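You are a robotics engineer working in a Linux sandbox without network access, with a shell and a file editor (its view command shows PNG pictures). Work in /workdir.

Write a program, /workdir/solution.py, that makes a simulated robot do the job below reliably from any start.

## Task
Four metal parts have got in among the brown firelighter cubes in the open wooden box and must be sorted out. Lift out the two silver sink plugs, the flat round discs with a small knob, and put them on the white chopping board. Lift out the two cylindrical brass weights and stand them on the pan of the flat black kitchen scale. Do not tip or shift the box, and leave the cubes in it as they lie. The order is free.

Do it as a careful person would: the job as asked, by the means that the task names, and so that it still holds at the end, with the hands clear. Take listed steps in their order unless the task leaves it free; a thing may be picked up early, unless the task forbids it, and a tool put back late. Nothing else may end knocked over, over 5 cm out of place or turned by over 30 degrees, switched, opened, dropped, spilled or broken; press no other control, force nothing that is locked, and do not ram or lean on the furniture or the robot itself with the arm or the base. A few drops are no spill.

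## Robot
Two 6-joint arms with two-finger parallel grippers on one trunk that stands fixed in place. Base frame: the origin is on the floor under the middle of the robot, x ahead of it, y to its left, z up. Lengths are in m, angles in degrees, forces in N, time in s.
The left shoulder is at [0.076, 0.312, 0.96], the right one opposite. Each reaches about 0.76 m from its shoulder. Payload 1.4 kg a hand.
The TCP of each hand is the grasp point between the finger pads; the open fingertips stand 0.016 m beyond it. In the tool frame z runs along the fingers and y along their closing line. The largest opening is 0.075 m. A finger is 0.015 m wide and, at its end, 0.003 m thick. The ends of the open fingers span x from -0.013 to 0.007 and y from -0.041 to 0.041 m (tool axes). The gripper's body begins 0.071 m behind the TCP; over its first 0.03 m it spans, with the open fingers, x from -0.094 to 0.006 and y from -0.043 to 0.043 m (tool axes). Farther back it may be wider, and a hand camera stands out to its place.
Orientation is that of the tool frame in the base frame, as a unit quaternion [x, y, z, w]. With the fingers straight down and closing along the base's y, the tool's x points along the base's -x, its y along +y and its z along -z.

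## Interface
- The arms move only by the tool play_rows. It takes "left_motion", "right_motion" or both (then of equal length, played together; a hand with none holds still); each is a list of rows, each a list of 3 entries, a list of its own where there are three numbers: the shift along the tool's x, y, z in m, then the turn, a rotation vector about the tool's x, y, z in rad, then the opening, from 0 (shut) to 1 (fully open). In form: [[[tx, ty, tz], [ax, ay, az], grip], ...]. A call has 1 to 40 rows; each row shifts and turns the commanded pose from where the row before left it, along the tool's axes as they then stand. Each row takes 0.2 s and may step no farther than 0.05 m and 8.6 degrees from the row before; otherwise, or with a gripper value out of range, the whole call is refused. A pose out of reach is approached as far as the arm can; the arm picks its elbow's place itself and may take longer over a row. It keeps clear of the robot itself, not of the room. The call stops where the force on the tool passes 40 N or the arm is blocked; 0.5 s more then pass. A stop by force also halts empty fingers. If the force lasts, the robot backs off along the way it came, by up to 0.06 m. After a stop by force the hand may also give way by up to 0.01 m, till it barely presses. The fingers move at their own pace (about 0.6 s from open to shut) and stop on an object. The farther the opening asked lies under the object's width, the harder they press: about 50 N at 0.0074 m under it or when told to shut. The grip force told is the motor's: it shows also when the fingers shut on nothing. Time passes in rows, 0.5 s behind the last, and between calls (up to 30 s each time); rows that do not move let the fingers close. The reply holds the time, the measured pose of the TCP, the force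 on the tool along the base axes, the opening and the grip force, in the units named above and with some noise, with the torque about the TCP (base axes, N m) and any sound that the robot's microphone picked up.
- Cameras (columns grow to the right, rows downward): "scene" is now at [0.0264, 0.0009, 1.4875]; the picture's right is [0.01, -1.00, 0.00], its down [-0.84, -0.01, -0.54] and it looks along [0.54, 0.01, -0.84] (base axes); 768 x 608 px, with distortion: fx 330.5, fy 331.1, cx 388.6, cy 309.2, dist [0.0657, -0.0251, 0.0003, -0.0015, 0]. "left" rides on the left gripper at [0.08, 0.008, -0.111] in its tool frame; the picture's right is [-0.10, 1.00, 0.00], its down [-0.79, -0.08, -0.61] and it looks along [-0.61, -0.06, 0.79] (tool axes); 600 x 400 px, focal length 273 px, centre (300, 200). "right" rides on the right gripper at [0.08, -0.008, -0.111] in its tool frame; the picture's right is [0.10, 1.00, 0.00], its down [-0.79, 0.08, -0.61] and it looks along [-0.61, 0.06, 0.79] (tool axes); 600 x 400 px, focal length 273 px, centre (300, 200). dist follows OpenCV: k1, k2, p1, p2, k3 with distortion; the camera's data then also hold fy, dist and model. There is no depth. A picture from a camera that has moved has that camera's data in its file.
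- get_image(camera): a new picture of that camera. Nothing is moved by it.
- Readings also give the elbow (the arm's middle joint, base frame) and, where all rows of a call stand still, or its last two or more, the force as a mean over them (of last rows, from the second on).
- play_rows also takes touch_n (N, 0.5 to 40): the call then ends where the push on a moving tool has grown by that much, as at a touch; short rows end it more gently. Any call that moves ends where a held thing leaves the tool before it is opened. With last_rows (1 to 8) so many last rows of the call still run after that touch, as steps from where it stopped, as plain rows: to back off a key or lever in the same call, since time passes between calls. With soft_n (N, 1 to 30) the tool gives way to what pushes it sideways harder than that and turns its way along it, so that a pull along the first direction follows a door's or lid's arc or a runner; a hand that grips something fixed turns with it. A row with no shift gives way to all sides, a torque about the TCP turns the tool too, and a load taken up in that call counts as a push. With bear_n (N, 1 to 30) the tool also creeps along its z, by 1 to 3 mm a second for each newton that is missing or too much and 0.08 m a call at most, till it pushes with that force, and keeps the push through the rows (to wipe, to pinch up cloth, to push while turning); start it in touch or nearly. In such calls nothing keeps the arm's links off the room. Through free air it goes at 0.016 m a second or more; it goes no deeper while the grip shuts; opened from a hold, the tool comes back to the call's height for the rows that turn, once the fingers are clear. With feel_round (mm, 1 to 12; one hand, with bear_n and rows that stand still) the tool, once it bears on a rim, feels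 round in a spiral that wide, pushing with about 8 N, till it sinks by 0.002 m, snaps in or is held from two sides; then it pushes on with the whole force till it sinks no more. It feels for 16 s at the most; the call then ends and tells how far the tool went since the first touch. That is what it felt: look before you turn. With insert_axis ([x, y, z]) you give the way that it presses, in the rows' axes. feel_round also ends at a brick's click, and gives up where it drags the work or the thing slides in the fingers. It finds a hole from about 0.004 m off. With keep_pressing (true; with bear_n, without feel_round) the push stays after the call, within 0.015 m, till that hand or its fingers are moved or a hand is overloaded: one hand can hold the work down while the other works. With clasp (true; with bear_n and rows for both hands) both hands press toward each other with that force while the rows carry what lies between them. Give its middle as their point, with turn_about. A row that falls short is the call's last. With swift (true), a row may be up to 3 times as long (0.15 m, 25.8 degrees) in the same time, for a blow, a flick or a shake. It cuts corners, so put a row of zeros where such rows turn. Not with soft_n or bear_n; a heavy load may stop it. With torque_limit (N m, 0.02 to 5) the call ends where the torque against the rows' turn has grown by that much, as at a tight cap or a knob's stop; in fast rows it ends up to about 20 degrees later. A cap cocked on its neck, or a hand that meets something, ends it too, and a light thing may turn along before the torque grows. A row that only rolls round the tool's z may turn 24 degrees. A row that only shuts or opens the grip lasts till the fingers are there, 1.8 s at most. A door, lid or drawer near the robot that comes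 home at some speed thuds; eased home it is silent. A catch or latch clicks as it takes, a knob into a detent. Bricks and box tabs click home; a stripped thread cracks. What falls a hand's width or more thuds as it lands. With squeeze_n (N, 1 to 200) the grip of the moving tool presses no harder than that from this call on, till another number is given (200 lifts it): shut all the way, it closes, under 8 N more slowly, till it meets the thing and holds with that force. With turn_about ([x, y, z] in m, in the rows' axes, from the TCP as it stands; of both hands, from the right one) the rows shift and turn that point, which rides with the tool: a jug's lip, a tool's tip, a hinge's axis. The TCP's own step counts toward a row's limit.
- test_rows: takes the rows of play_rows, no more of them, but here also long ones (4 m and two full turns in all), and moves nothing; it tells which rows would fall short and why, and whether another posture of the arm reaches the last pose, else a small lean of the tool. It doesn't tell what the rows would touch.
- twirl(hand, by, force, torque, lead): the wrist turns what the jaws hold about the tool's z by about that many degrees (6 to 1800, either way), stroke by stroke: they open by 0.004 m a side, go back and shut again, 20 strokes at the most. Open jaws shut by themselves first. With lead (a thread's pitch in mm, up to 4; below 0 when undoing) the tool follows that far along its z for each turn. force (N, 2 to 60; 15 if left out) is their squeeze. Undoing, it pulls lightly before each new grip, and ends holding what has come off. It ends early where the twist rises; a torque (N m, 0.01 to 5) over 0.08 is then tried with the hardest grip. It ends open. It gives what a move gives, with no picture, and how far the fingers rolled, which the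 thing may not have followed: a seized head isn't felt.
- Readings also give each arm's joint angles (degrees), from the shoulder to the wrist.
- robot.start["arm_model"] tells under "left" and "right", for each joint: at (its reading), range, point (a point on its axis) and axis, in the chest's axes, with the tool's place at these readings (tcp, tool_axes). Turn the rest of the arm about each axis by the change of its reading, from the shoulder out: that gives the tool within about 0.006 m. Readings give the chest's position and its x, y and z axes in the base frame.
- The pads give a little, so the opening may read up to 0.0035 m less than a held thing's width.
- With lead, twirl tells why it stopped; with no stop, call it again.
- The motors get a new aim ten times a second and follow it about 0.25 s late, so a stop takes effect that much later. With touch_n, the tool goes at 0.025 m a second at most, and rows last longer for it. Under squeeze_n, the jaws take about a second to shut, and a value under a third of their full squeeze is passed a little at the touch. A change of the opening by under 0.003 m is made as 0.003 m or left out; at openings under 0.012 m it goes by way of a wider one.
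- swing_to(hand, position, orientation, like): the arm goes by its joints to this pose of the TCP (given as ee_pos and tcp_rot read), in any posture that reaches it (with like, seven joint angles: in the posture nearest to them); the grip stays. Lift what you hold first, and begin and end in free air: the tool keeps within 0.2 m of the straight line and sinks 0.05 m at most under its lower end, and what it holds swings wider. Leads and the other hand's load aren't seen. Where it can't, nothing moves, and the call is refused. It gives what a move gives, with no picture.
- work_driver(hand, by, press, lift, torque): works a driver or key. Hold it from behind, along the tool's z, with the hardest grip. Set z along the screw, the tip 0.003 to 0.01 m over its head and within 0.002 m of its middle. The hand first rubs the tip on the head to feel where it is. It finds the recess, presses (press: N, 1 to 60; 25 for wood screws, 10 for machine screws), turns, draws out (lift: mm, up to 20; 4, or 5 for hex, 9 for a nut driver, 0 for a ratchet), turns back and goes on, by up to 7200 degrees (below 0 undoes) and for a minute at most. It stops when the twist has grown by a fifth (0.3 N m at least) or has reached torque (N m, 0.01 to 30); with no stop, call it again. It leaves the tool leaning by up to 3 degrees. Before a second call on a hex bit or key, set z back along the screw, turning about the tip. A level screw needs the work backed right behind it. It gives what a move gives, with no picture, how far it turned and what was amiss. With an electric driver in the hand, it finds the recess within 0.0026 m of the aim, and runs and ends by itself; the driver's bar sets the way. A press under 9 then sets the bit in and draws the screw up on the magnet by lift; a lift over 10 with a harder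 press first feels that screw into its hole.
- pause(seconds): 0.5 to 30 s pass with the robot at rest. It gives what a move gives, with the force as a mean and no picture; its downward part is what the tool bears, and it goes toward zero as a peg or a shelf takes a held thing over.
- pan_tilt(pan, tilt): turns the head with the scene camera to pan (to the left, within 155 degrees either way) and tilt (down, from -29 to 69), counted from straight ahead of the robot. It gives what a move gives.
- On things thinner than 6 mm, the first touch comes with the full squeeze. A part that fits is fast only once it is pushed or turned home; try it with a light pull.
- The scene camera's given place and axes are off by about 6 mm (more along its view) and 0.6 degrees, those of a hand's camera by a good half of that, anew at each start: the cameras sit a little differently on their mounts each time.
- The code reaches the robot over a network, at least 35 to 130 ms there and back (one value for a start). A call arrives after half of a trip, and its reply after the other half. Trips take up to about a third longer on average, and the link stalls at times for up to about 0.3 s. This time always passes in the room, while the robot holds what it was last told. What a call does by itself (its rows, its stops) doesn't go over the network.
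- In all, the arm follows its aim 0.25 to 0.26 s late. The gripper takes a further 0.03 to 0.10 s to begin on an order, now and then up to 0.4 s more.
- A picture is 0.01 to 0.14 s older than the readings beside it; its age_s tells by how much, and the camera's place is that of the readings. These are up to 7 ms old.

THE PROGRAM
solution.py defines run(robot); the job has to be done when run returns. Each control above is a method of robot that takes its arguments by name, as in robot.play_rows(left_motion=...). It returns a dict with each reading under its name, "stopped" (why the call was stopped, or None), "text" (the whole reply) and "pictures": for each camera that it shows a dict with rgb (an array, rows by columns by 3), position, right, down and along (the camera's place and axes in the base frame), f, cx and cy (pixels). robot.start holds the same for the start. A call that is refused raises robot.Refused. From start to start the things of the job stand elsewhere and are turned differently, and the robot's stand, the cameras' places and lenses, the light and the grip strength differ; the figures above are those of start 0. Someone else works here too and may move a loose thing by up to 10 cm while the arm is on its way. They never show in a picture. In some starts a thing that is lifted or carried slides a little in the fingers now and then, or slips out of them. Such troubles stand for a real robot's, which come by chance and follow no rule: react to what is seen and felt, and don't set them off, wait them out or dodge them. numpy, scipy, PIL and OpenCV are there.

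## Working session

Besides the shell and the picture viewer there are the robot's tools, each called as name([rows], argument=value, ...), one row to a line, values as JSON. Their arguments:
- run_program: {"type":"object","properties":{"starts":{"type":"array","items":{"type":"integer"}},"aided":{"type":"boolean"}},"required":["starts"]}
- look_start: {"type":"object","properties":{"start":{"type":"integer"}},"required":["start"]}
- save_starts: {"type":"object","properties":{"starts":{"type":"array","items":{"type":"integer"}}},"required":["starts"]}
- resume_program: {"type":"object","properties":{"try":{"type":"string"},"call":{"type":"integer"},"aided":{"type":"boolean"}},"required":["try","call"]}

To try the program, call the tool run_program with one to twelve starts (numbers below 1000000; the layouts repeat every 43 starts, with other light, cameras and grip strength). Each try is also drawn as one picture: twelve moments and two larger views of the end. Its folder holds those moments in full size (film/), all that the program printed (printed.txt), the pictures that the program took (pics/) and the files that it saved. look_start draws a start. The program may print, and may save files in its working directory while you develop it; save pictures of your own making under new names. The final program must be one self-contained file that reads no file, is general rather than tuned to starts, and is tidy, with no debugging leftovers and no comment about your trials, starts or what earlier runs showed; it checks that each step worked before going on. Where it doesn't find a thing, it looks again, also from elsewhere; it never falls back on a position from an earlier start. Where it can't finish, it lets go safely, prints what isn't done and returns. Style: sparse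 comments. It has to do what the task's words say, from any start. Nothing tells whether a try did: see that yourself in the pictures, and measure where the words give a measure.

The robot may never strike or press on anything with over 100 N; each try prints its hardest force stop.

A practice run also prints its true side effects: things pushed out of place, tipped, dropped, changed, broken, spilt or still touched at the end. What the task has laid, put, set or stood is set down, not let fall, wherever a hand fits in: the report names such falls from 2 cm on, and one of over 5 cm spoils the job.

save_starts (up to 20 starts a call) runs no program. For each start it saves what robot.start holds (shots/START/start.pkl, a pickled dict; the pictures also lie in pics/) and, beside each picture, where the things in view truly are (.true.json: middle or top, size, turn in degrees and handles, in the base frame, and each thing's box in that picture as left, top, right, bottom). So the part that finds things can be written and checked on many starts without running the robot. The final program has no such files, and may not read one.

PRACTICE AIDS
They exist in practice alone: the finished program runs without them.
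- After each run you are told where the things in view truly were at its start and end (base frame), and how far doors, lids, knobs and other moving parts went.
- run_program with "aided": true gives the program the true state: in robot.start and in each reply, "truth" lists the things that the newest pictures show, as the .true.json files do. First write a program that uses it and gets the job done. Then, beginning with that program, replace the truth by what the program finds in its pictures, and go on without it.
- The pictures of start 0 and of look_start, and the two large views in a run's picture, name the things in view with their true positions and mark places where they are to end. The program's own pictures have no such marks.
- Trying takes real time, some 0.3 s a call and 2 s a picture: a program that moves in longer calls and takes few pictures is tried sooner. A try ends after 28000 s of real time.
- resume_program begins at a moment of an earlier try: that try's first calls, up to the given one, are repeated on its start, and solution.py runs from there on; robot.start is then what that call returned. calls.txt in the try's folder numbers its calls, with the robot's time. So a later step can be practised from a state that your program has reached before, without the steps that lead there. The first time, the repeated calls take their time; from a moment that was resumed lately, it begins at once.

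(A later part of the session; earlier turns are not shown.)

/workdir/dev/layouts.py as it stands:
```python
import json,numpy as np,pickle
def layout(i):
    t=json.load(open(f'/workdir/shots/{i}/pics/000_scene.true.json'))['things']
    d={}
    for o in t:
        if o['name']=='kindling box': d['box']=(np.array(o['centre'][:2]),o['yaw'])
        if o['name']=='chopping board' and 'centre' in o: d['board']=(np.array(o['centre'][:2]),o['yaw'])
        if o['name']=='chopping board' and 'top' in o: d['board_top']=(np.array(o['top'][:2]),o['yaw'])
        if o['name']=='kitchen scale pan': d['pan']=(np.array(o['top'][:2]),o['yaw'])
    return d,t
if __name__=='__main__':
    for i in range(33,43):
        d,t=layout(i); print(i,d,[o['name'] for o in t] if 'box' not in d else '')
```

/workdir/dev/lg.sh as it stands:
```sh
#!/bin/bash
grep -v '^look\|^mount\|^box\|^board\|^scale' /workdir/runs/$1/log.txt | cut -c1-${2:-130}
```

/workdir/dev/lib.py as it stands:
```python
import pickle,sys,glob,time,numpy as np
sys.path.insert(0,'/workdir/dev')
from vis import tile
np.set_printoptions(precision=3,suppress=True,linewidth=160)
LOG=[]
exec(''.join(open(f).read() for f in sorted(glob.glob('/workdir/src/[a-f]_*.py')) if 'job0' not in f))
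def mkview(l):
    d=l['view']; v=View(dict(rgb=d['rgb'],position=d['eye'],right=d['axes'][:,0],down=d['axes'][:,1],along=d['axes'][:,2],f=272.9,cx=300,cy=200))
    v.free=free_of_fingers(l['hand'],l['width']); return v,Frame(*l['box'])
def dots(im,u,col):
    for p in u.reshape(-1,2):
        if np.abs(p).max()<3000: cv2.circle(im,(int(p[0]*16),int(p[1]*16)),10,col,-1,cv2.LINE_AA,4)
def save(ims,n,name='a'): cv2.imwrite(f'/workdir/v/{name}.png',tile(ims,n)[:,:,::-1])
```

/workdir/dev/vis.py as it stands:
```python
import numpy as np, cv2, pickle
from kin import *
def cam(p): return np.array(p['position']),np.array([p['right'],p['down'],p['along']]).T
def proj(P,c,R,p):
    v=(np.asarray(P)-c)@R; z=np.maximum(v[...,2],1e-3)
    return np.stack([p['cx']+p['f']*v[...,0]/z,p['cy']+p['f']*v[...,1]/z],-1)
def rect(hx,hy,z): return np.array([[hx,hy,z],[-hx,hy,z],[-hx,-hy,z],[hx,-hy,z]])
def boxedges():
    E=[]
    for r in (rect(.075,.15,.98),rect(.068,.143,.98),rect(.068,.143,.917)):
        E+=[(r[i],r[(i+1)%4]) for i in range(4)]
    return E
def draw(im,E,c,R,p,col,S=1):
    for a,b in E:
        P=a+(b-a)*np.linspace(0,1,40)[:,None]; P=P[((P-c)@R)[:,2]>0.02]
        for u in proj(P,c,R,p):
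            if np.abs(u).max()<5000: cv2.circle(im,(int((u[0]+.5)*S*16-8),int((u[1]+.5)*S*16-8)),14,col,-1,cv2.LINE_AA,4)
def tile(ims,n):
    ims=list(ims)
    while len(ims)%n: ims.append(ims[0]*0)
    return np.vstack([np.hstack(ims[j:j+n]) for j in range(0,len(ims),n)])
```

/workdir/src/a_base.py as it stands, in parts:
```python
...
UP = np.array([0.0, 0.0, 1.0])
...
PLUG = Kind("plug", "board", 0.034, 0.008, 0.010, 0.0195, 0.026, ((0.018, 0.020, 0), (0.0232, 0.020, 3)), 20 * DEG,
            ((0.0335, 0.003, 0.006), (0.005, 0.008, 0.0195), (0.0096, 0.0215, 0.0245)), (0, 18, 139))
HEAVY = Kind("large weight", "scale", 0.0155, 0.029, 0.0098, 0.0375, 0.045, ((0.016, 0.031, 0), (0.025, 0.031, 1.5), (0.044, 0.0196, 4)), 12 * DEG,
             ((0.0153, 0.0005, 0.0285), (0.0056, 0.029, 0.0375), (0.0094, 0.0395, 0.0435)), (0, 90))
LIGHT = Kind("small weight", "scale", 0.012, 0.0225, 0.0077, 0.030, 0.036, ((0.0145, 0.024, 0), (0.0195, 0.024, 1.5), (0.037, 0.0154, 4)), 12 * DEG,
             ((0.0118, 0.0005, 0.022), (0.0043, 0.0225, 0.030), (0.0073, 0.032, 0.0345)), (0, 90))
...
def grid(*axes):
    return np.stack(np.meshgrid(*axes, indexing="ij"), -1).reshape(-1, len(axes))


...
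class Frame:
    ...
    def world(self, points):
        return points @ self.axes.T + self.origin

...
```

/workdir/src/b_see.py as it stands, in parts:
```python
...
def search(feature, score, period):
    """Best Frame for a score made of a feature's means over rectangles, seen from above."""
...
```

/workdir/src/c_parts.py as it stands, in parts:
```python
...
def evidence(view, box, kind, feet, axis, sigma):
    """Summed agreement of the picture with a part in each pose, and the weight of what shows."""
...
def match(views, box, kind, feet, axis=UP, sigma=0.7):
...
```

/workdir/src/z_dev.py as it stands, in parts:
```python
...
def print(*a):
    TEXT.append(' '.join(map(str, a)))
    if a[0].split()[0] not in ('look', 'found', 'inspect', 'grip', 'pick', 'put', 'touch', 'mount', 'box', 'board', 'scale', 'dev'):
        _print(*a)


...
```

View /workdir/runs/033_start61/film.png

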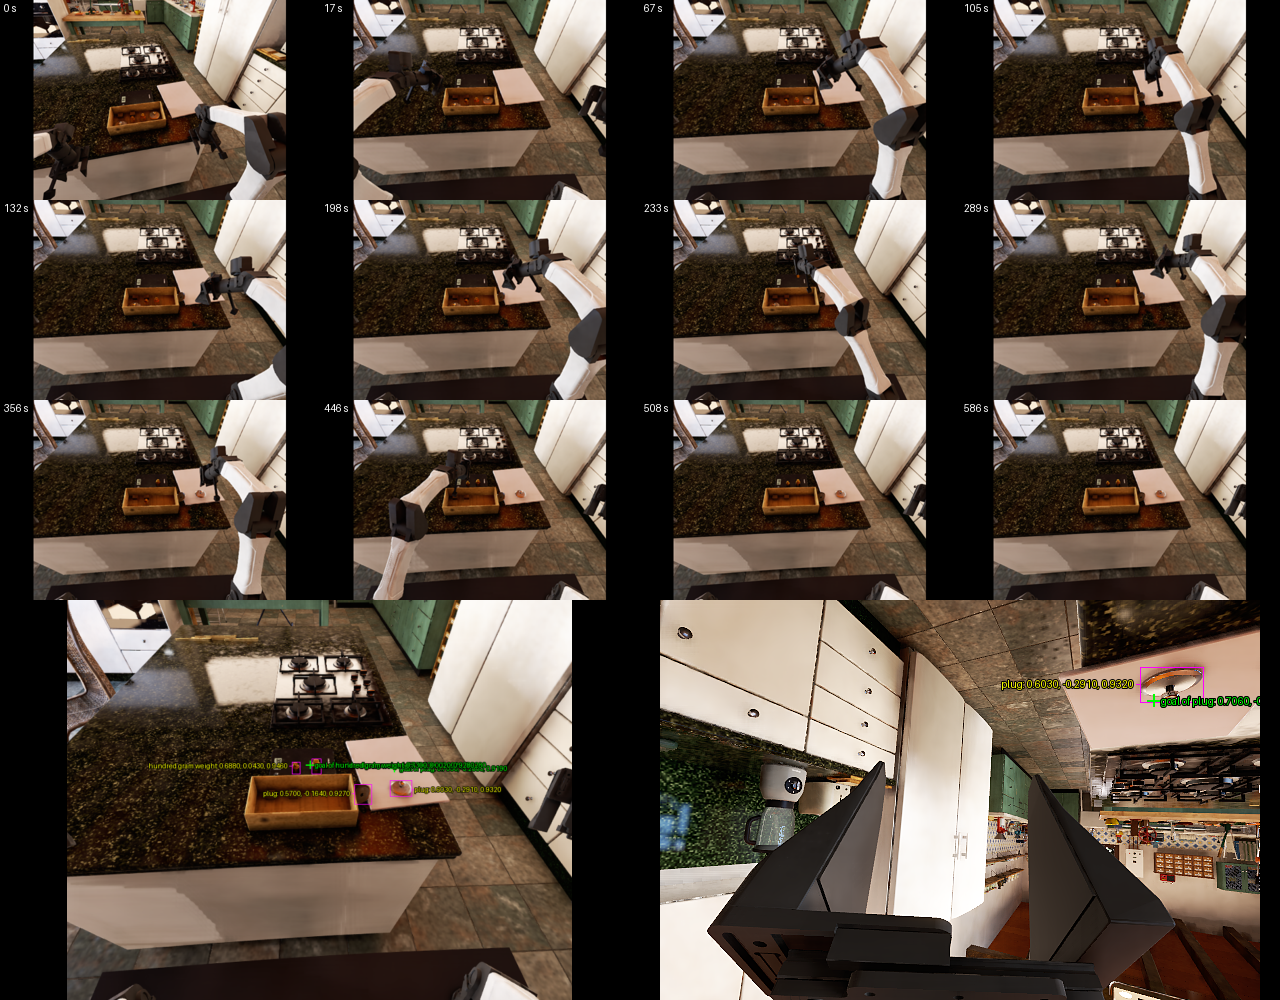

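```bash
cd /workdir; ls shots | tr '\n' ' '; echo; for s in 12 19 34 105 120; do echo == $s; python - <<E
import json,glob
for f in glob.glob('shots/$s/pics/*scene*.true.json'):
    d=json.load(open(f))
    it = d if isinstance(d,list) else d.get('things',d)
    for t in it:
        if any(k in t.get('name','') for k in ('plug','weight','board','scale','box')): print({k:v for k,v in t.items() if k!='box'})
E
done 2>&1 | cut -c1-200; cat dev/t20.py | head -60
```

```text
0 1 10 100 101 102 103 104 105 106 107 108 109 11 110 111 112 113 114 115 116 117 118 119 12 120 121 122 123 124 125 126 127 128 129 13 130 131 132 133 134 135 136 137 138 139 14 15 16 17 18 19 2 20 21 22 23 24 25 26 27 28 29 3 30 31 32 33 34 35 36 37 38 39 4 40 41 42 5 6 7 8 9 
== 12
{'name': 'plug', 'centre': [0.755, 0.091, 0.93], 'size': [0.068, 0.068, 0.027], 'yaw': 45.0, 'tilt': 0, 'foot_top_z': [0.917, 0.944], 'handles': [[0.755, 0.091, 0.939]]}
{'name': 'chopping board', 'top': [0.576, -0.312, 0.919], 'size': [0.2, 0.3], 'yaw': 48.0}
{'name': 'plug', 'centre': [0.645, -0.076, 0.93], 'size': [0.068, 0.068, 0.027], 'yaw': 45.0, 'tilt': 0, 'foot_top_z': [0.917, 0.944], 'handles': [[0.645, -0.076, 0.939]]}
{'name': 'two hundred gram weight', 'centre': [0.679, -0.014, 0.94], 'size': [0.031, 0.031, 0.045], 'yaw': 45.0, 'tilt': 0, 'foot_top_z': [0.917, 0.962]}
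{'name': 'kitchen scale pan', 'top': [0.822, -0.14, 0.928], 'size': [0.146, 0.14], 'yaw': 135.0}
{'name': 'hundred gram weight', 'centre': [0.721, 0.028, 0.935], 'size': [0.024, 0.024, 0.036], 'yaw': 45.0, 'tilt': 0, 'foot_top_z': [0.917, 0.953]}
{'name': 'chopping board', 'centre': [0.576, -0.312, 0.914], 'size': [0.25, 0.35, 0.009], 'yaw': 45.0, 'tilt': 0, 'foot_top_z': [0.91, 0.919]}
{'name': 'kindling box', 'centre': [0.7, 0.007, 0.945], 'size': [0.15, 0.3, 0.07], 'yaw': 135.0, 'tilt': 0, 'foot_top_z': [0.91, 0.98]}
== 19
{'name': 'plug', 'centre': [0.752, 0.087, 0.93], 'size': [0.068, 0.068, 0.027], 'yaw': 45.0, 'tilt': 0, 'foot_top_z': [0.917, 0.944], 'handles': [[0.752, 0.087, 0.939]]}
{'name': 'chopping board', 'top': [0.548, -0.306, 0.919], 'size': [0.2, 0.3], 'yaw': 48.0}
{'name': 'plug', 'centre': [0.641, -0.08, 0.93], 'size': [0.068, 0.068, 0.027], 'yaw': 45.0, 'tilt': 0, 'foot_top_z': [0.917, 0.944], 'handles': [[0.641, -0.08, 0.939]]}
{'name': 'two hundred gram weight', 'centre': [0.675, -0.018, 0.94], 'size': [0.031, 0.031, 0.045], 'yaw': 45.0, 'tilt': 0, 'foot_top_z': [0.917, 0.962]}
{'name': 'kitchen scale pan', 'top': [0.818, -0.144, 0.928], 'size': [0.146, 0.14], 'yaw': 135.0}
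{'name': 'hundred gram weight', 'centre': [0.718, 0.025, 0.935], 'size': [0.024, 0.024, 0.036], 'yaw': 45.0, 'tilt': 0, 'foot_top_z': [0.917, 0.953]}
{'name': 'chopping board', 'centre': [0.548, -0.306, 0.914], 'size': [0.25, 0.35, 0.009], 'yaw': 45.0, 'tilt': 0, 'foot_top_z': [0.91, 0.919]}
{'name': 'kindling box', 'centre': [0.697, 0.004, 0.945], 'size': [0.15, 0.3, 0.07], 'yaw': 135.0, 'tilt': 0, 'foot_top_z': [0.91, 0.98]}
== 34
{'name': 'plug', 'centre': [0.735, 0.153, 0.93], 'size': [0.068, 0.068, 0.027], 'yaw': 45.0, 'tilt': 0, 'foot_top_z': [0.917, 0.944], 'handles': [[0.735, 0.153, 0.939]]}
{'name': 'chopping board', 'top': [0.565, -0.299, 0.919], 'size': [0.2, 0.3], 'yaw': 59.0}
{'name': 'plug', 'centre': [0.624, -0.013, 0.93], 'size': [0.068, 0.068, 0.027], 'yaw': 45.0, 'tilt': 0, 'foot_top_z': [0.917, 0.944], 'handles': [[0.624, -0.013, 0.939]]}
{'name': 'two hundred gram weight', 'centre': [0.658, 0.049, 0.94], 'size': [0.031, 0.031, 0.045], 'yaw': 45.0, 'tilt': 0, 'foot_top_z': [0.917, 0.962]}
{'name': 'kitchen scale pan', 'top': [0.801, -0.077, 0.928], 'size': [0.146, 0.14], 'yaw': 135.0}
{'name': 'hundred gram weight', 'centre': [0.701, 0.091, 0.935], 'size': [0.024, 0.024, 0.036], 'yaw': 45.0, 'tilt': 0, 'foot_top_z': [0.917, 0.953]}
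{'name': 'chopping board', 'centre': [0.565, -0.299, 0.914], 'size': [0.25, 0.35, 0.009], 'yaw': 56.0, 'tilt': 0, 'foot_top_z': [0.91, 0.919]}
{'name': 'kindling box', 'centre': [0.68, 0.07, 0.945], 'size': [0.15, 0.3, 0.07], 'yaw': 135.0, 'tilt': 0, 'foot_top_z': [0.91, 0.98]}
== 105
{'name': 'plug', 'centre': [0.752, 0.087, 0.93], 'size': [0.068, 0.068, 0.027], 'yaw': 45.0, 'tilt': 0, 'foot_top_z': [0.917, 0.944], 'handles': [[0.752, 0.087, 0.939]]}
{'name': 'chopping board', 'top': [0.548, -0.306, 0.919], 'size': [0.2, 0.3], 'yaw': 48.0}
{'name': 'plug', 'centre': [0.641, -0.08, 0.93], 'size': [0.068, 0.068, 0.027], 'yaw': 45.0, 'tilt': 0, 'foot_top_z': [0.917, 0.944], 'handles': [[0.641, -0.08, 0.939]]}
{'name': 'two hundred gram weight', 'centre': [0.675, -0.018, 0.94], 'size': [0.031, 0.031, 0.045], 'yaw': 45.0, 'tilt': 0, 'foot_top_z': [0.917, 0.962]}
{'name': 'kitchen scale pan', 'top': [0.818, -0.144, 0.928], 'size': [0.146, 0.14], 'yaw': 135.0}
{'name': 'hundred gram weight', 'centre': [0.718, 0.025, 0.935], 'size': [0.024, 0.024, 0.036], 'yaw': 45.0, 'tilt': 0, 'foot_top_z': [0.917, 0.953]}
{'name': 'chopping board', 'centre': [0.548, -0.306, 0.914], 'size': [0.25, 0.35, 0.009], 'yaw': 45.0, 'tilt': 0, 'foot_top_z': [0.91, 0.919]}
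{'name': 'kindling box', 'centre': [0.697, 0.004, 0.945], 'size': [0.15, 0.3, 0.07], 'yaw': 135.0, 'tilt': 0, 'foot_top_z': [0.91, 0.98]}
== 120
{'name': 'plug', 'centre': [0.735, 0.153, 0.93], 'size': [0.068, 0.068, 0.027], 'yaw': 45.0, 'tilt': 0, 'foot_top_z': [0.917, 0.944], 'handles': [[0.735, 0.153, 0.939]]}
{'name': 'chopping board', 'top': [0.565, -0.299, 0.919], 'size': [0.2, 0.3], 'yaw': 59.0}
{'name': 'plug', 'centre': [0.624, -0.013, 0.93], 'size': [0.068, 0.068, 0.027], 'yaw': 45.0, 'tilt': 0, 'foot_top_z': [0.917, 0.944], 'handles': [[0.624, -0.013, 0.939]]}
{'name': 'two hundred gram weight', 'centre': [0.658, 0.049, 0.94], 'size': [0.031, 0.031, 0.045], 'yaw': 45.0, 'tilt': 0, 'foot_top_z': [0.917, 0.962]}
{'name': 'kitchen scale pan', 'top': [0.801, -0.077, 0.928], 'size': [0.146, 0.14], 'yaw': 135.0}
{'name': 'hundred gram weight', 'centre': [0.701, 0.091, 0.935], 'size': [0.024, 0.024, 0.036], 'yaw': 45.0, 'tilt': 0, 'foot_top_z': [0.917, 0.953]}
{'name': 'chopping board', 'centre': [0.565, -0.299, 0.914], 'size': [0.25, 0.35, 0.009], 'yaw': 56.0, 'tilt': 0, 'foot_top_z': [0.91, 0.919]}
{'name': 'kindling box', 'centre': [0.68, 0.07, 0.945], 'size': [0.15, 0.3, 0.07], 'yaw': 135.0, 'tilt': 0, 'foot_top_z': [0.91, 0.98]}
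from lib import *
from layouts import layout
class Fake:
    start={h+k:v for h in SIDE for k,v in (('_tcp_rot',[0,1,0,0]),('_ee_pos',[.3,.3*SIDE[h],1.03]),('_width',.075))}
def scene(i):
    d,t=layout(i); a=d['pan'][1]*DEG; o=d['pan'][0]-rz(a)[:2,:2]@[-.19,.018]; s=Scene()
    s.box=Frame(o,a); s.scale=Frame(s.box.world(np.array([-.19,0,0])),a); s.board=Frame(d['board_top'][0],(d['board_top'][1]-3)*DEG)
    for p,xy in zip(s.parts,((.02,-.098),(-.02,.098),(0,.03),(0,-.03))): p.foot=s.box.world(np.r_[xy,FLOOR]); p.axis=UP; p.seen=True
    s.stands=[(p.foot,p.kind) for p in s.parts]
    return s
arms=[Arm(Fake,h) for h in SIDE]
if __name__=='__main__':
  for i in map(int,sys.argv[1:]):
    s=scene(i); t0=time.time(); line=f'{i:2d}'
    for p,n in zip(s.parts,('p1','p2','H','L')):
        line+=f' |{n}'
        for a in arms:
            g=p.kind.grips[0]
            picks=s.ways(a,p,g,p.foot[None],np.zeros(1)); puts=s.ways(a,p,g,*s.goal_spots(p.kind))
            c,pi,pu=best_pair(p.kind,picks,puts)
            if np.isfinite(c): line+=f' {a.hand[0]}{c:.1f}({pi.tilt/DEG:.0f}/{pu.tilt/DEG:.0f} {pi.gap*1000:.0f}/{pu.gap*1000:.0f})'
            else: line+=f' {a.hand[0]}-{"P" if picks else ""}{"U" if puts else ""}'
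    print(line,round(time.time()-t0,1),flush=True)
```

```bash
cd /workdir; grep -l "left the tool\|slipped" runs/*/printed.txt; ls runs | wc -l; grep -n "left the tool" -B3 -A3 runs/033_start61/calls.txt | cut -c1-250
```

```text
runs/018_start10/printed.txt
runs/018_start4/printed.txt
runs/018_start8/printed.txt
runs/019_start10/printed.txt
runs/020_start10/printed.txt
runs/020_start4/printed.txt
runs/022_start8/printed.txt
runs/023_start8/printed.txt
runs/026_start45/printed.txt
runs/029_start25/printed.txt
runs/033_start61/printed.txt
96
```

```bash
cd /workdir/dev; cat t21.py; cat lib.py | head -30; time python t21.py 12 19 34
```

```text
from t20 import *
for i in map(int,sys.argv[1:]):
    s=scene(i); t0=time.time(); line=f'{i:2d}'
    for k,n in zip((1,2,3,0),('p2','H','L','p1')):
        p=s.parts[k]; line+=f' |{n}'
        for leg in range(2):
            c,pi,spot=s.plan(arms,p)
            if pi is None: line+=' ---'; break
            spots=s.goal_spots(p.kind) if spot is None else (spot[None],0)
            pu=min(s.ways(pi.arm,p,pi.grip,*spots,pi.tilt),key=lambda w:w.cost+lean_cost(p.kind,pi.tilt,w))
            line+=f' {pi.arm.hand[0]}{p.kind.grips.index(pi.grip)}:{c:.1f}({pi.tilt/DEG:.0f}/{pu.tilt/DEG:.0f} {pi.gap*1000:.0f}/{pu.gap*1000:.0f})'
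            pass
            p.foot=pu.foot
            if spot is None: break
            line+=str((s.box.local(spot)[:2]*100).round().astype(int))
    print(line,round(time.time()-t0,1),flush=True)
import pickle,sys,glob,time,numpy as np
sys.path.insert(0,'/workdir/dev')
from vis import tile
np.set_printoptions(precision=3,suppress=True,linewidth=160)
LOG=[]
exec(''.join(open(f).read() for f in sorted(glob.glob('/workdir/src/[a-f]_*.py')) if 'job0' not in f))
def mkview(l):
    d=l['view']; v=View(dict(rgb=d['rgb'],position=d['eye'],right=d['axes'][:,0],down=d['axes'][:,1],along=d['axes'][:,2],f=272.9,cx=300,cy=200))
    v.free=free_of_fingers(l['hand'],l['width']); return v,Frame(*l['box'])
def dots(im,u,col):
    for p in u.reshape(-1,2):
        if np.abs(p).max()<3000: cv2.circle(im,(int(p[0]*16),int(p[1]*16)),10,col,-1,cv2.LINE_AA,4)
def save(ims,n,name='a'): cv2.imwrite(f'/workdir/v/{name}.png',tile(ims,n)[:,:,::-1])
12 |p2 l0:11.1(56/54 5/16) |H --- |L --- |p1 --- 11.3
19 |p2 l0:8.8(56/54 6/16) |H r2:12.6(62/66 9/6) |L --- |p1 --- 17.2
34 |p2 l0:3.5(50/54 9/17) |H l1:14.0(48/48 12/17)[ 0 21] r2:7.6(60/68 14/10) |L --- |p1 --- 21.1
real	0m50.085s
user	0m47.485s
sys	0m2.329s
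```

```bash
cd /workdir; for r in 033_start64 033_start70; do echo == $r; dev/lg.sh $r | grep -v "^dev park" | grep -B7 -A10 "tried again" | cut -c1-120; done; for r in 018_start10 018_start4 018_start8 026_start45 029_start25; do echo == $r; grep -B3 -A3 "left the tool\|slipped" runs/$r/printed.txt runs/$r/log.txt -h 2>/dev/null| grep -v "^look\|^box\|^board\|^scale" | cut -c1-140 | head -9; done
```

```text
== 033_start64
found plug 6 0.17 [-20.  97. 917.]
found fallen 0.18 [-21.9  99.2 917.5] [ 0.1  -0.03  0.99]
found large weight 6 0.24 [ -0.  -29.5 917. ]
found small weight 6 0.19 [  0.   29.5 917. ]
found small weight 1 0.19 [5.00e-01 2.90e+01 9.17e+02]
pick small weight left (0.0145, 0.024, 0) 42 12.2 11 [ 0.5 -0.5  0. ]
grip [ 0.2  0.6 -0. ] 0.0 [ 0.1  0.4 -1.4]
The small weight has to be tried again: it is not in the fingers.
dev changes [[18.0, 34.0], [-10.0, 27.0]]
found small weight 1 0.06 [-11.1  48.5 917. ]
found small weight 3 0.04 [-13.1  50.5 917. ]
found small weight 6 0.15 [-49.5  26.  917. ]
found fallen 0.09 [ 44.   92.7 932.5] [-0.03  0.99 -0.11]
found large weight 1 0.21 [  1. -30. 917.]
pick large weight left (0.016, 0.031, 0) 42 11.1 11 [ 1.  -0.5  0. ]
grip [ 0.9 -0.2  0.1] 0.0299 [ 0.3  0.  -1.1]
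put left 42 19.0 10 [0.642 0.151 0.928]
touch [ 3.2 -0.9  0.6] 8.0
== 033_start70
touch [0.6 0.1 0.3] 5.3
dev changes [[165.0, 13.0], [-9.0, 29.0]]
found small weight 1 0.09 [157.5  13.9 928. ]
found small weight 3 0.21 [160.1  12.4 928. ]
found large weight 1 0.21 [ -1.  -29.5 917. ]
pick large weight left (0.016, 0.031, 0) 28 13.3 11 [-1.   0.5  0. ]
grip [ 0.5 -0.4  1. ] 0.0 [ 0.6 -0.3  0.6]
The large weight has to be tried again: it is not in the fingers.
dev changes [[-4.0, 30.0], [-7.0, -30.0]]
found large weight 1 0.04 [ 16.2  -8.8 917. ]
found large weight 3 0.02 [-17.3  -9.3 917. ]
found large weight 6 0.2 [  2.   26.5 917. ]
found plug 1 0.27 [ 18. -98. 917.]
pick plug right (0.018, 0.02, 0) 24 11.3 11 [-1.5 -0.5  0. ]
grip [ 0.8  0.1 -0.9] 0.0198 [-1.2 -0.9  0. ]
put right 28 43.7 11 [ 0.595 -0.165  0.919]
touch [ 2.  -0.2 -3.5] 8.1
dev changes [[191.0, -285.0], [40.0, -99.0], [3.0, -108.0]]
== 018_start10
    ~~~~~~~~~~~~~^^^^^^
  File "solution.py", line 600, in run_rows
    raise Trouble(f"the {self.hand} arm stopped: {reply['stopped']}")
<run_path>.Trouble: the left arm stopped: stopped in row 5 (left hand): the held thing left the tool; the commanded pose is now the measured

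--
    ~~~~~~~~~~~~~^^^^^^
  File "solution.py", line 600, in run_rows
    raise Trouble(f"the {self.hand} arm stopped: {reply['stopped']}")
== 018_start4
    ~~~~~~~~~~~~~^^^^^^
  File "solution.py", line 600, in run_rows
    raise Trouble(f"the {self.hand} arm stopped: {reply['stopped']}")
<run_path>.Trouble: the left arm stopped: stopped in row 2 (left hand): the held thing left the tool; the commanded pose is now the measured

--
    ~~~~~~~~~~~~~^^^^^^
  File "solution.py", line 600, in run_rows
    raise Trouble(f"the {self.hand} arm stopped: {reply['stopped']}")
== 018_start8
    ~~~~~~~~~~~~~^^^^^^
  File "solution.py", line 600, in run_rows
    raise Trouble(f"the {self.hand} arm stopped: {reply['stopped']}")
<run_path>.Trouble: the left arm stopped: stopped in row 2 (left hand): the held thing left the tool; the commanded pose is now the measured

--
    ~~~~~~~~~~~~~^^^^^^
  File "solution.py", line 600, in run_rows
    raise Trouble(f"the {self.hand} arm stopped: {reply['stopped']}")
== 026_start45
The plug has to be tried again: the left arm stopped: stopped in row 2 (left hand): the held thing left the tool; the commanded pose is now 
--
pick plug left (0.018, 0.02, 0) 44 10.1 11 [1.  0.5 0. ]
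grip [0.2 0.4 0.6] 0.0191 [ 0.1 -0.   0.6]
The plug has to be tried again: the left arm stopped: stopped in row 2 (left hand): the held thing left the tool; the commanded pose is now 
== 029_start25
The plug has to be tried again: the left arm stopped: stopped in row 3 (left hand): the held thing left the tool; the commanded pose is now 
--
pick plug left (0.018, 0.02, 0) 38 9.5 11 [ 0.  -0.5  0. ]
grip [0.2 0.2 1.5] 0.0202 [ 0.2 -0.   1.2]
The plug has to be tried again: the left arm stopped: stopped in row 3 (left hand): the held thing left the tool; the commanded pose is now 
dev park left [1. 1. 3.] [ 0.6 -0.4 -0.2]
```

```bash
cd /workdir/dev; cat > t60.py <<'E'
from lib import *
import re
K={k.name:k for k in (PLUG,HEAVY,LIGHT)}
for run in sys.argv[1:]:
    L=pickle.load(open(f'/workdir/runs/{run}/log.pkl','rb'))['looks']
    L=[l for l in L if l['hand']!='scene']
    i=-1; out=[]; foot=None; pend=None
    for line in open(f'/workdir/runs/{run}/log.txt'):
        w=line.split()
        if not w: continue
        if w[0]=='look':
            i+=1
            if pend:
                v,box=mkview(L[i]); f=box.world(foot)
                g=np.arange(-3,4)*0.001
                feet=f+grid(g,g,[0])
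                val=match([v],box,pend,feet)
                wt=evidence(v,box,pend,f[None],UP[None],0.7)[1][0]
                out.append(f'{pend.name[:3]} {val.max():.2f}/w{wt:.2f}/s{L[i]["share"]:.2f}'); pend=None
        elif w[0]=='found' and w[1]!='fallen':
            foot=np.array([float(x) for x in re.search(r'\[(.*)\]',line).group(1).split()])/1000
        elif w[0]=='pick':
            pend=[k for n,k in K.items() if n in line][0]
        elif 'not in the fingers' in line: out[-1]+=' MISSED'
    print(run,' | '.join(out))
E
python t60.py $(cd ../runs; ls -d 033_* 029_*)
```

```text
029_start25 plu 0.15/w0.34/s0.93 | lar 0.30/w0.65/s0.99 | lar 0.22/w0.69/s0.72 | sma 0.18/w0.49/s0.96 | sma 0.25/w0.61/s0.88 | plu 0.19/w0.39/s0.95 | plu 0.21/w0.38/s0.92
029_start49 plu 0.26/w0.63/s0.96 | sma 0.17/w0.68/s0.90 | lar 0.18/w0.48/s0.88 | plu 0.25/w0.56/s0.76 MISSED | plu 0.20/w0.42/s0.88 | plu 0.08/w0.13/s0.61
029_start53 sma 0.23/w0.79/s0.96 | lar 0.25/w0.69/s0.91 | plu 0.35/w0.61/s0.89 | plu 0.26/w0.54/s0.76
029_start54 plu 0.21/w0.76/s0.66 | lar 0.22/w0.72/s0.61 | sma 0.10/w0.68/s0.44
029_start57 sma 0.25/w0.78/s0.96 | lar 0.27/w0.67/s0.93 | plu 0.32/w0.58/s0.92 | plu 0.25/w0.56/s0.76
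029_start58 sma 0.23/w0.66/s0.98 | lar 0.30/w0.67/s0.94 MISSED | plu 0.20/w0.54/s0.82 | lar 0.24/w0.56/s0.97 | plu 0.33/w0.58/s0.88 | plu 0.22/w0.55/s0.72
029_start59 lar 0.26/w0.72/s0.97 | sma 0.23/w0.76/s0.96 | plu 0.29/w0.61/s0.95 | plu 0.26/w0.57/s0.93
029_start60 sma 0.24/w0.77/s0.92 | lar 0.30/w0.67/s0.96 | plu 0.20/w0.39/s0.63 | plu 0.28/w0.59/s0.92 MISSED | plu 0.32/w0.64/s0.93 | plu 0.18/w0.36/s0.92
033_start54 plu 0.35/w0.79/s0.93 | plu 0.22/w0.53/s0.97 | lar 0.28/w0.65/s0.93 | sma 0.20/w0.70/s0.89
033_start61 plu 0.27/w0.63/s0.95 | lar 0.10/w0.07/s1.00 | plu 0.14/w0.30/s0.94 | sma 0.07/w0.15/s0.74
033_start63 sma 0.26/w0.77/s0.97 | lar 0.30/w0.75/s0.93 | plu 0.34/w0.61/s0.82 | plu 0.26/w0.57/s0.89 | plu 0.35/w0.69/s0.98
033_start64 sma 0.25/w0.69/s0.99 MISSED | lar 0.27/w0.66/s0.99 | plu 0.30/w0.59/s0.92 | plu 0.27/w0.61/s0.98 | plu 0.25/w0.64/s0.91 | sma 0.10/w0.07/s0.96 | sma 0.25/w0.65/s0.94
033_start66 sma 0.24/w0.68/s0.97 | plu 0.28/w0.58/s0.97 | lar 0.28/w0.66/s0.96 | plu 0.31/w0.58/s0.98 | plu 0.25/w0.59/s0.92
033_start67 sma 0.23/w0.73/s0.97 | lar 0.30/w0.68/s0.97 | plu 0.36/w0.62/s0.90 | plu 0.33/w0.60/s0.91 | plu 0.10/w0.24/s0.60
033_start69 plu 0.28/w0.62/s0.97 | lar 0.06/w0.02/s1.00 | sma 0.16/w0.14/s0.79 | plu 0.25/w0.57/s0.78 | plu 0.30/w0.61/s0.93
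033_start70 sma 0.21/w0.74/s0.97 | lar 0.26/w0.73/s0.95 MISSED | plu 0.24/w0.59/s0.95 | lar 0.26/w0.72/s0.97 | plu 0.07/w0.61/s0.23
```

```bash
cd /workdir; for r in 026_start25 029_start25 026_start45; do echo == $r; dev/lg.sh $r | grep  "^pick\|^grip\|^put\|^touch\|^The" | cut -c1-110 | head -12; done; python - <<'E'
import pickle
for r in ('033_start61','029_start25'):
    R=pickle.load(open(f'/workdir/runs/{r}/replies.pkl','rb'))
    k=[i for i,x in enumerate(R) if 'left the tool' in x[2]][0]
    import re
    for x in R[k-13:k+1]:
        t=x[2]; h=x[1]
        g=lambda n: re.search(h+'_'+n+r': (.*)',t).group(1)
        print(r,x[0],re.search(r'clock: (.*)',t).group(1),g('ee_pos'),g('width'),g('finger_force'),g('wrist_force'))
    print(R[k][2][:700])
E
```

```text
== 026_start25
pick plug right (0.018, 0.02, 0) 28 10.9 11 [-0.5  0.5  0. ]
grip [ 0.8 -1.2  0.4] 0.0 [ 0.3  0.1 -1. ]
The plug has to be tried again: it is not in the fingers.
pick small weight left (0.0145, 0.024, 0) 40 13.3 11 [-2. -0.  0.]
grip [ 0.7  0.2 -1.2] 0.0231 [ 0.7 -0.4 -1.1]
put left 40 13.5 11 [ 0.471 -0.112  0.919]
touch [ 1.8 -1.8  1.8] 7.7
pick small weight right (0.0145, 0.024, 0) 50 12.9 10 [2.  0.5 0. ]
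grip [0.2 0.  0.9] 0.0231 [0.3 0.  0.5]
put right 50 13.9 10 [ 0.678 -0.089  0.928]
touch [ 0.9 -0.1  1.2] 6.9
pick large weight right (0.044, 0.0196, 4) 54 9.5 11 [-2.  -0.5  0. ]
== 029_start25
pick plug right (0.018, 0.02, 0) 28 11.6 11 [0.  0.5 0. ]
grip [0.6 1.  0.3] 0.0196 [0.1 0.6 0.8]
put right 28 41.4 10 [ 0.455 -0.309  0.919]
touch [ 2.4  0.4 -4. ] 17.3
pick large weight left (0.016, 0.031, 0) 38 11.0 11 [-2.5 -0.5  0. ]
grip [ 0.1 -0.2  0.1] 0.0297 [-0.3 -0.7 -0.3]
put left 38 12.6 11 [ 0.471 -0.112  0.919]
touch [ 2.  -2.3  7.6] 12.0
pick large weight right (0.016, 0.031, 0) 52 11.0 10 [-0.5 -1.   0. ]
grip [ 0.5  0.7 -0.2] 0.0297 [ 0.7  0.4 -0.2]
put right 52 13.7 10 [ 0.679 -0.089  0.928]
touch [ 2.6  2.1 -0.2] 5.5
== 026_start45
pick small weight left (0.0145, 0.024, 0) 40 13.0 11 [0.5 0.5 0. ]
grip [-0.4  0.3 -0.1] 0.0233 [-0.3  0.2 -0.8]
put left 40 23.6 10 [0.643 0.207 0.928]
touch [ 2.8  0.5 -0.1] 5.5
pick plug left (0.018, 0.02, 0) 44 10.1 11 [1.  0.5 0. ]
grip [0.2 0.4 0.6] 0.0191 [ 0.1 -0.   0.6]
The plug has to be tried again: the left arm stopped: stopped in row 2 (left hand): the held thing left the to
pick large weight left (0.016, 0.031, 0) 38 13.1 11 [0.  1.5 0. ]
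grip [1.  0.3 0.6] 0.0298 [-0.1 -0.4  0.2]
put left 38 10.7 10 [0.629 0.162 0.928]
touch [ 3.3 -1.   0.4] 13.9
pick plug left (0.018, 0.02, 0) 44 9.8 11 [ 0.5 -0.5  0. ]
033_start61 13 89.6 [0.5527, -0.0707, 0.9481] 0.0333 0.1 [6.3, 3.5, 1.6]
033_start61 14 90.6 [0.5526, -0.0713, 0.9484] 0.0192 59.6 [6.6, 3.1, 1.5]
033_start61 14 91.3 [0.5524, -0.0712, 0.9485] 0.0192 60.0 [2.7, 2.3, -0.6]
033_start61 15 92.1 [0.5503, -0.0722, 0.9524] 0.0192 59.9 [2.9, 1.9, -1.0]
033_start61 16 93.0 [0.5511, -0.0719, 0.9651] 0.0192 60.0 [-3.7, -2.4, -4.1]
033_start61 17 94.1 [0.5523, -0.0715, 0.976] 0.0192 59.9 [-11.9, -5.9, -4.4]
033_start61 18 95.0 [0.5511, -0.0715, 0.9816] 0.0192 59.7 [-7.6, -4.3, -3.5]
033_start61 19 96.6 [0.5507, -0.0704, 0.9911] 0.0192 60.1 [-6.4, -4.3, -4.1]
033_start61 20 97.7 [0.5507, -0.0711, 0.9954] 0.0192 60.1 [-11.1, -7.8, -6.3]
033_start61 21 98.6 [0.5506, -0.0699, 1.0124] 0.0192 60.1 [-4.1, -3.1, -3.5]
033_start61 22 99.8 [0.5502, -0.0705, 1.0181] 0.0192 59.7 [1.0, -1.0, -2.8]
033_start61 23 101.0 [0.5495, -0.0714, 1.0385] 0.0192 59.9 [12.1, 6.4, 5.0]
033_start61 24 101.8 [0.5498, -0.0714, 1.0375] 0.0192 59.1 [5.4, 3.8, 3.8]
033_start61 25 104.6 [0.5819, -0.1895, 1.0473] 0.0 41.5 [1.3, -0.2, 1.6]
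clock: 104.6
left_ee_pos: [0.2816, 0.4211, 1.1239]
left_tcp_rot: [-0.22, 0.897, 0.106, 0.369]
left_wrist_force: [0.1, 0.3, -0.4]
left_ft_torque: [-0.02, -0.04, 0.0]
left_width: 0.0751
left_finger_force: 0.1
left_joint angles: [-27.4, -27.6, 0.0, 100.2, 62.4, 91.8, -0.5]
left_elbow: [-0.031, 0.2529, 1.1941]
right_ee_pos: [0.5819, -0.1895, 1.0473]
right_tcp_rot: [-0.035, 0.946, 0.022, 0.322]
right_wrist_force: [1.3, -0.2, 1.6]
right_ft_torque: [-0.02, -0.01, -0.01]
right_width: 0.0
right_finger_force: 41.5
right_joint angles: [12.6, 40.9, 0.0, 38.2, 63.4, 94.0, 7.0]
right_elbow: [0.2481, -0.258, 1.1603]
right joints allow a turn about the tool's z of: [110.0, -120.0]
chest position: [-0.0, 0.0
029_start25 259 589.2 [0.6573, 0.1389, 0.9513] 0.0332 0.0 [-3.8, -0.3, -0.3]
029_start25 260 590.0 [0.6563, 0.1393, 0.9509] 0.0332 0.0 [-13.3, 4.4, -2.9]
029_start25 261 590.7 [0.6565, 0.1393, 0.9512] 0.0332 0.1 [4.6, -1.4, 2.2]
029_start25 262 591.6 [0.6564, 0.1396, 0.9506] 0.0332 0.1 [-12.8, 4.9, -3.2]
029_start25 263 592.3 [0.6563, 0.1389, 0.951] 0.0332 0.0 [1.6, -1.3, 2.6]
029_start25 264 593.1 [0.6562, 0.1388, 0.9506] 0.0332 0.1 [-10.7, 4.3, -1.5]
029_start25 265 593.8 [0.6564, 0.1392, 0.9507] 0.0332 0.0 [-5.4, 0.7, 0.7]
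029_start25 266 594.8 [0.6564, 0.139, 0.9504] 0.0202 59.0 [-4.2, 0.4, 1.4]
029_start25 266 595.8 [0.6562, 0.1381, 0.9508] 0.0202 59.3 [-12.2, 3.4, -2.4]
029_start25 267 596.6 [0.6566, 0.1385, 0.9512] 0.0202 58.9 [-1.2, 1.2, 1.7]
029_start25 268 597.5 [0.6523, 0.1405, 0.9525] 0.0202 58.9 [-10.1, 3.4, -2.5]
029_start25 269 598.6 [0.6534, 0.1383, 0.9535] 0.0202 59.7 [15.1, -5.7, 2.2]
029_start25 270 599.7 [0.6533, 0.1408, 0.9682] 0.0202 58.7 [-5.5, 0.5, -3.2]
029_start25 271 601.5 [0.657, 0.139, 0.9957] 0.0 41.9 [-0.8, -0.3, -1.4]
clock: 601.5
left_ee_pos: [0.657, 0.139, 0.9957]
left_tcp_rot: [0.301, 0.867, 0.082, 0.389]
left_wrist_force: [-0.8, -0.3, -1.4]
left_ft_torque: [0.01, 0.0, 0.0]
left_width: 0.0
left_finger_force: 41.9
left_joint angles: [18.9, 53.6, 0.0, 33.7, 46.4, 98.4, -23.0]
left_elbow: [0.2801, 0.225, 1.117]
right_ee_pos: [0.2928, -0.436, 1.1341]
right_tcp_rot: [0.213, 0.887, -0.113, 0.393]
right_wrist_force: [0.0, -0.2, -0.3]
right_ft_torque: [0.06, -0.01, 0.01]
right_width: 0.075
right_finger_force: 0.1
right_joint angles: [-30.1, -26.2, 0.0, 98.9, 59.0, 89.6, -2.8]
right_elbow: [-0.0231, -0.252, 1.1971]
left joints allow a turn about the tool's z of: [90.0, -140.0]
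chest position: [0.0001, 0.0, 0.96
```

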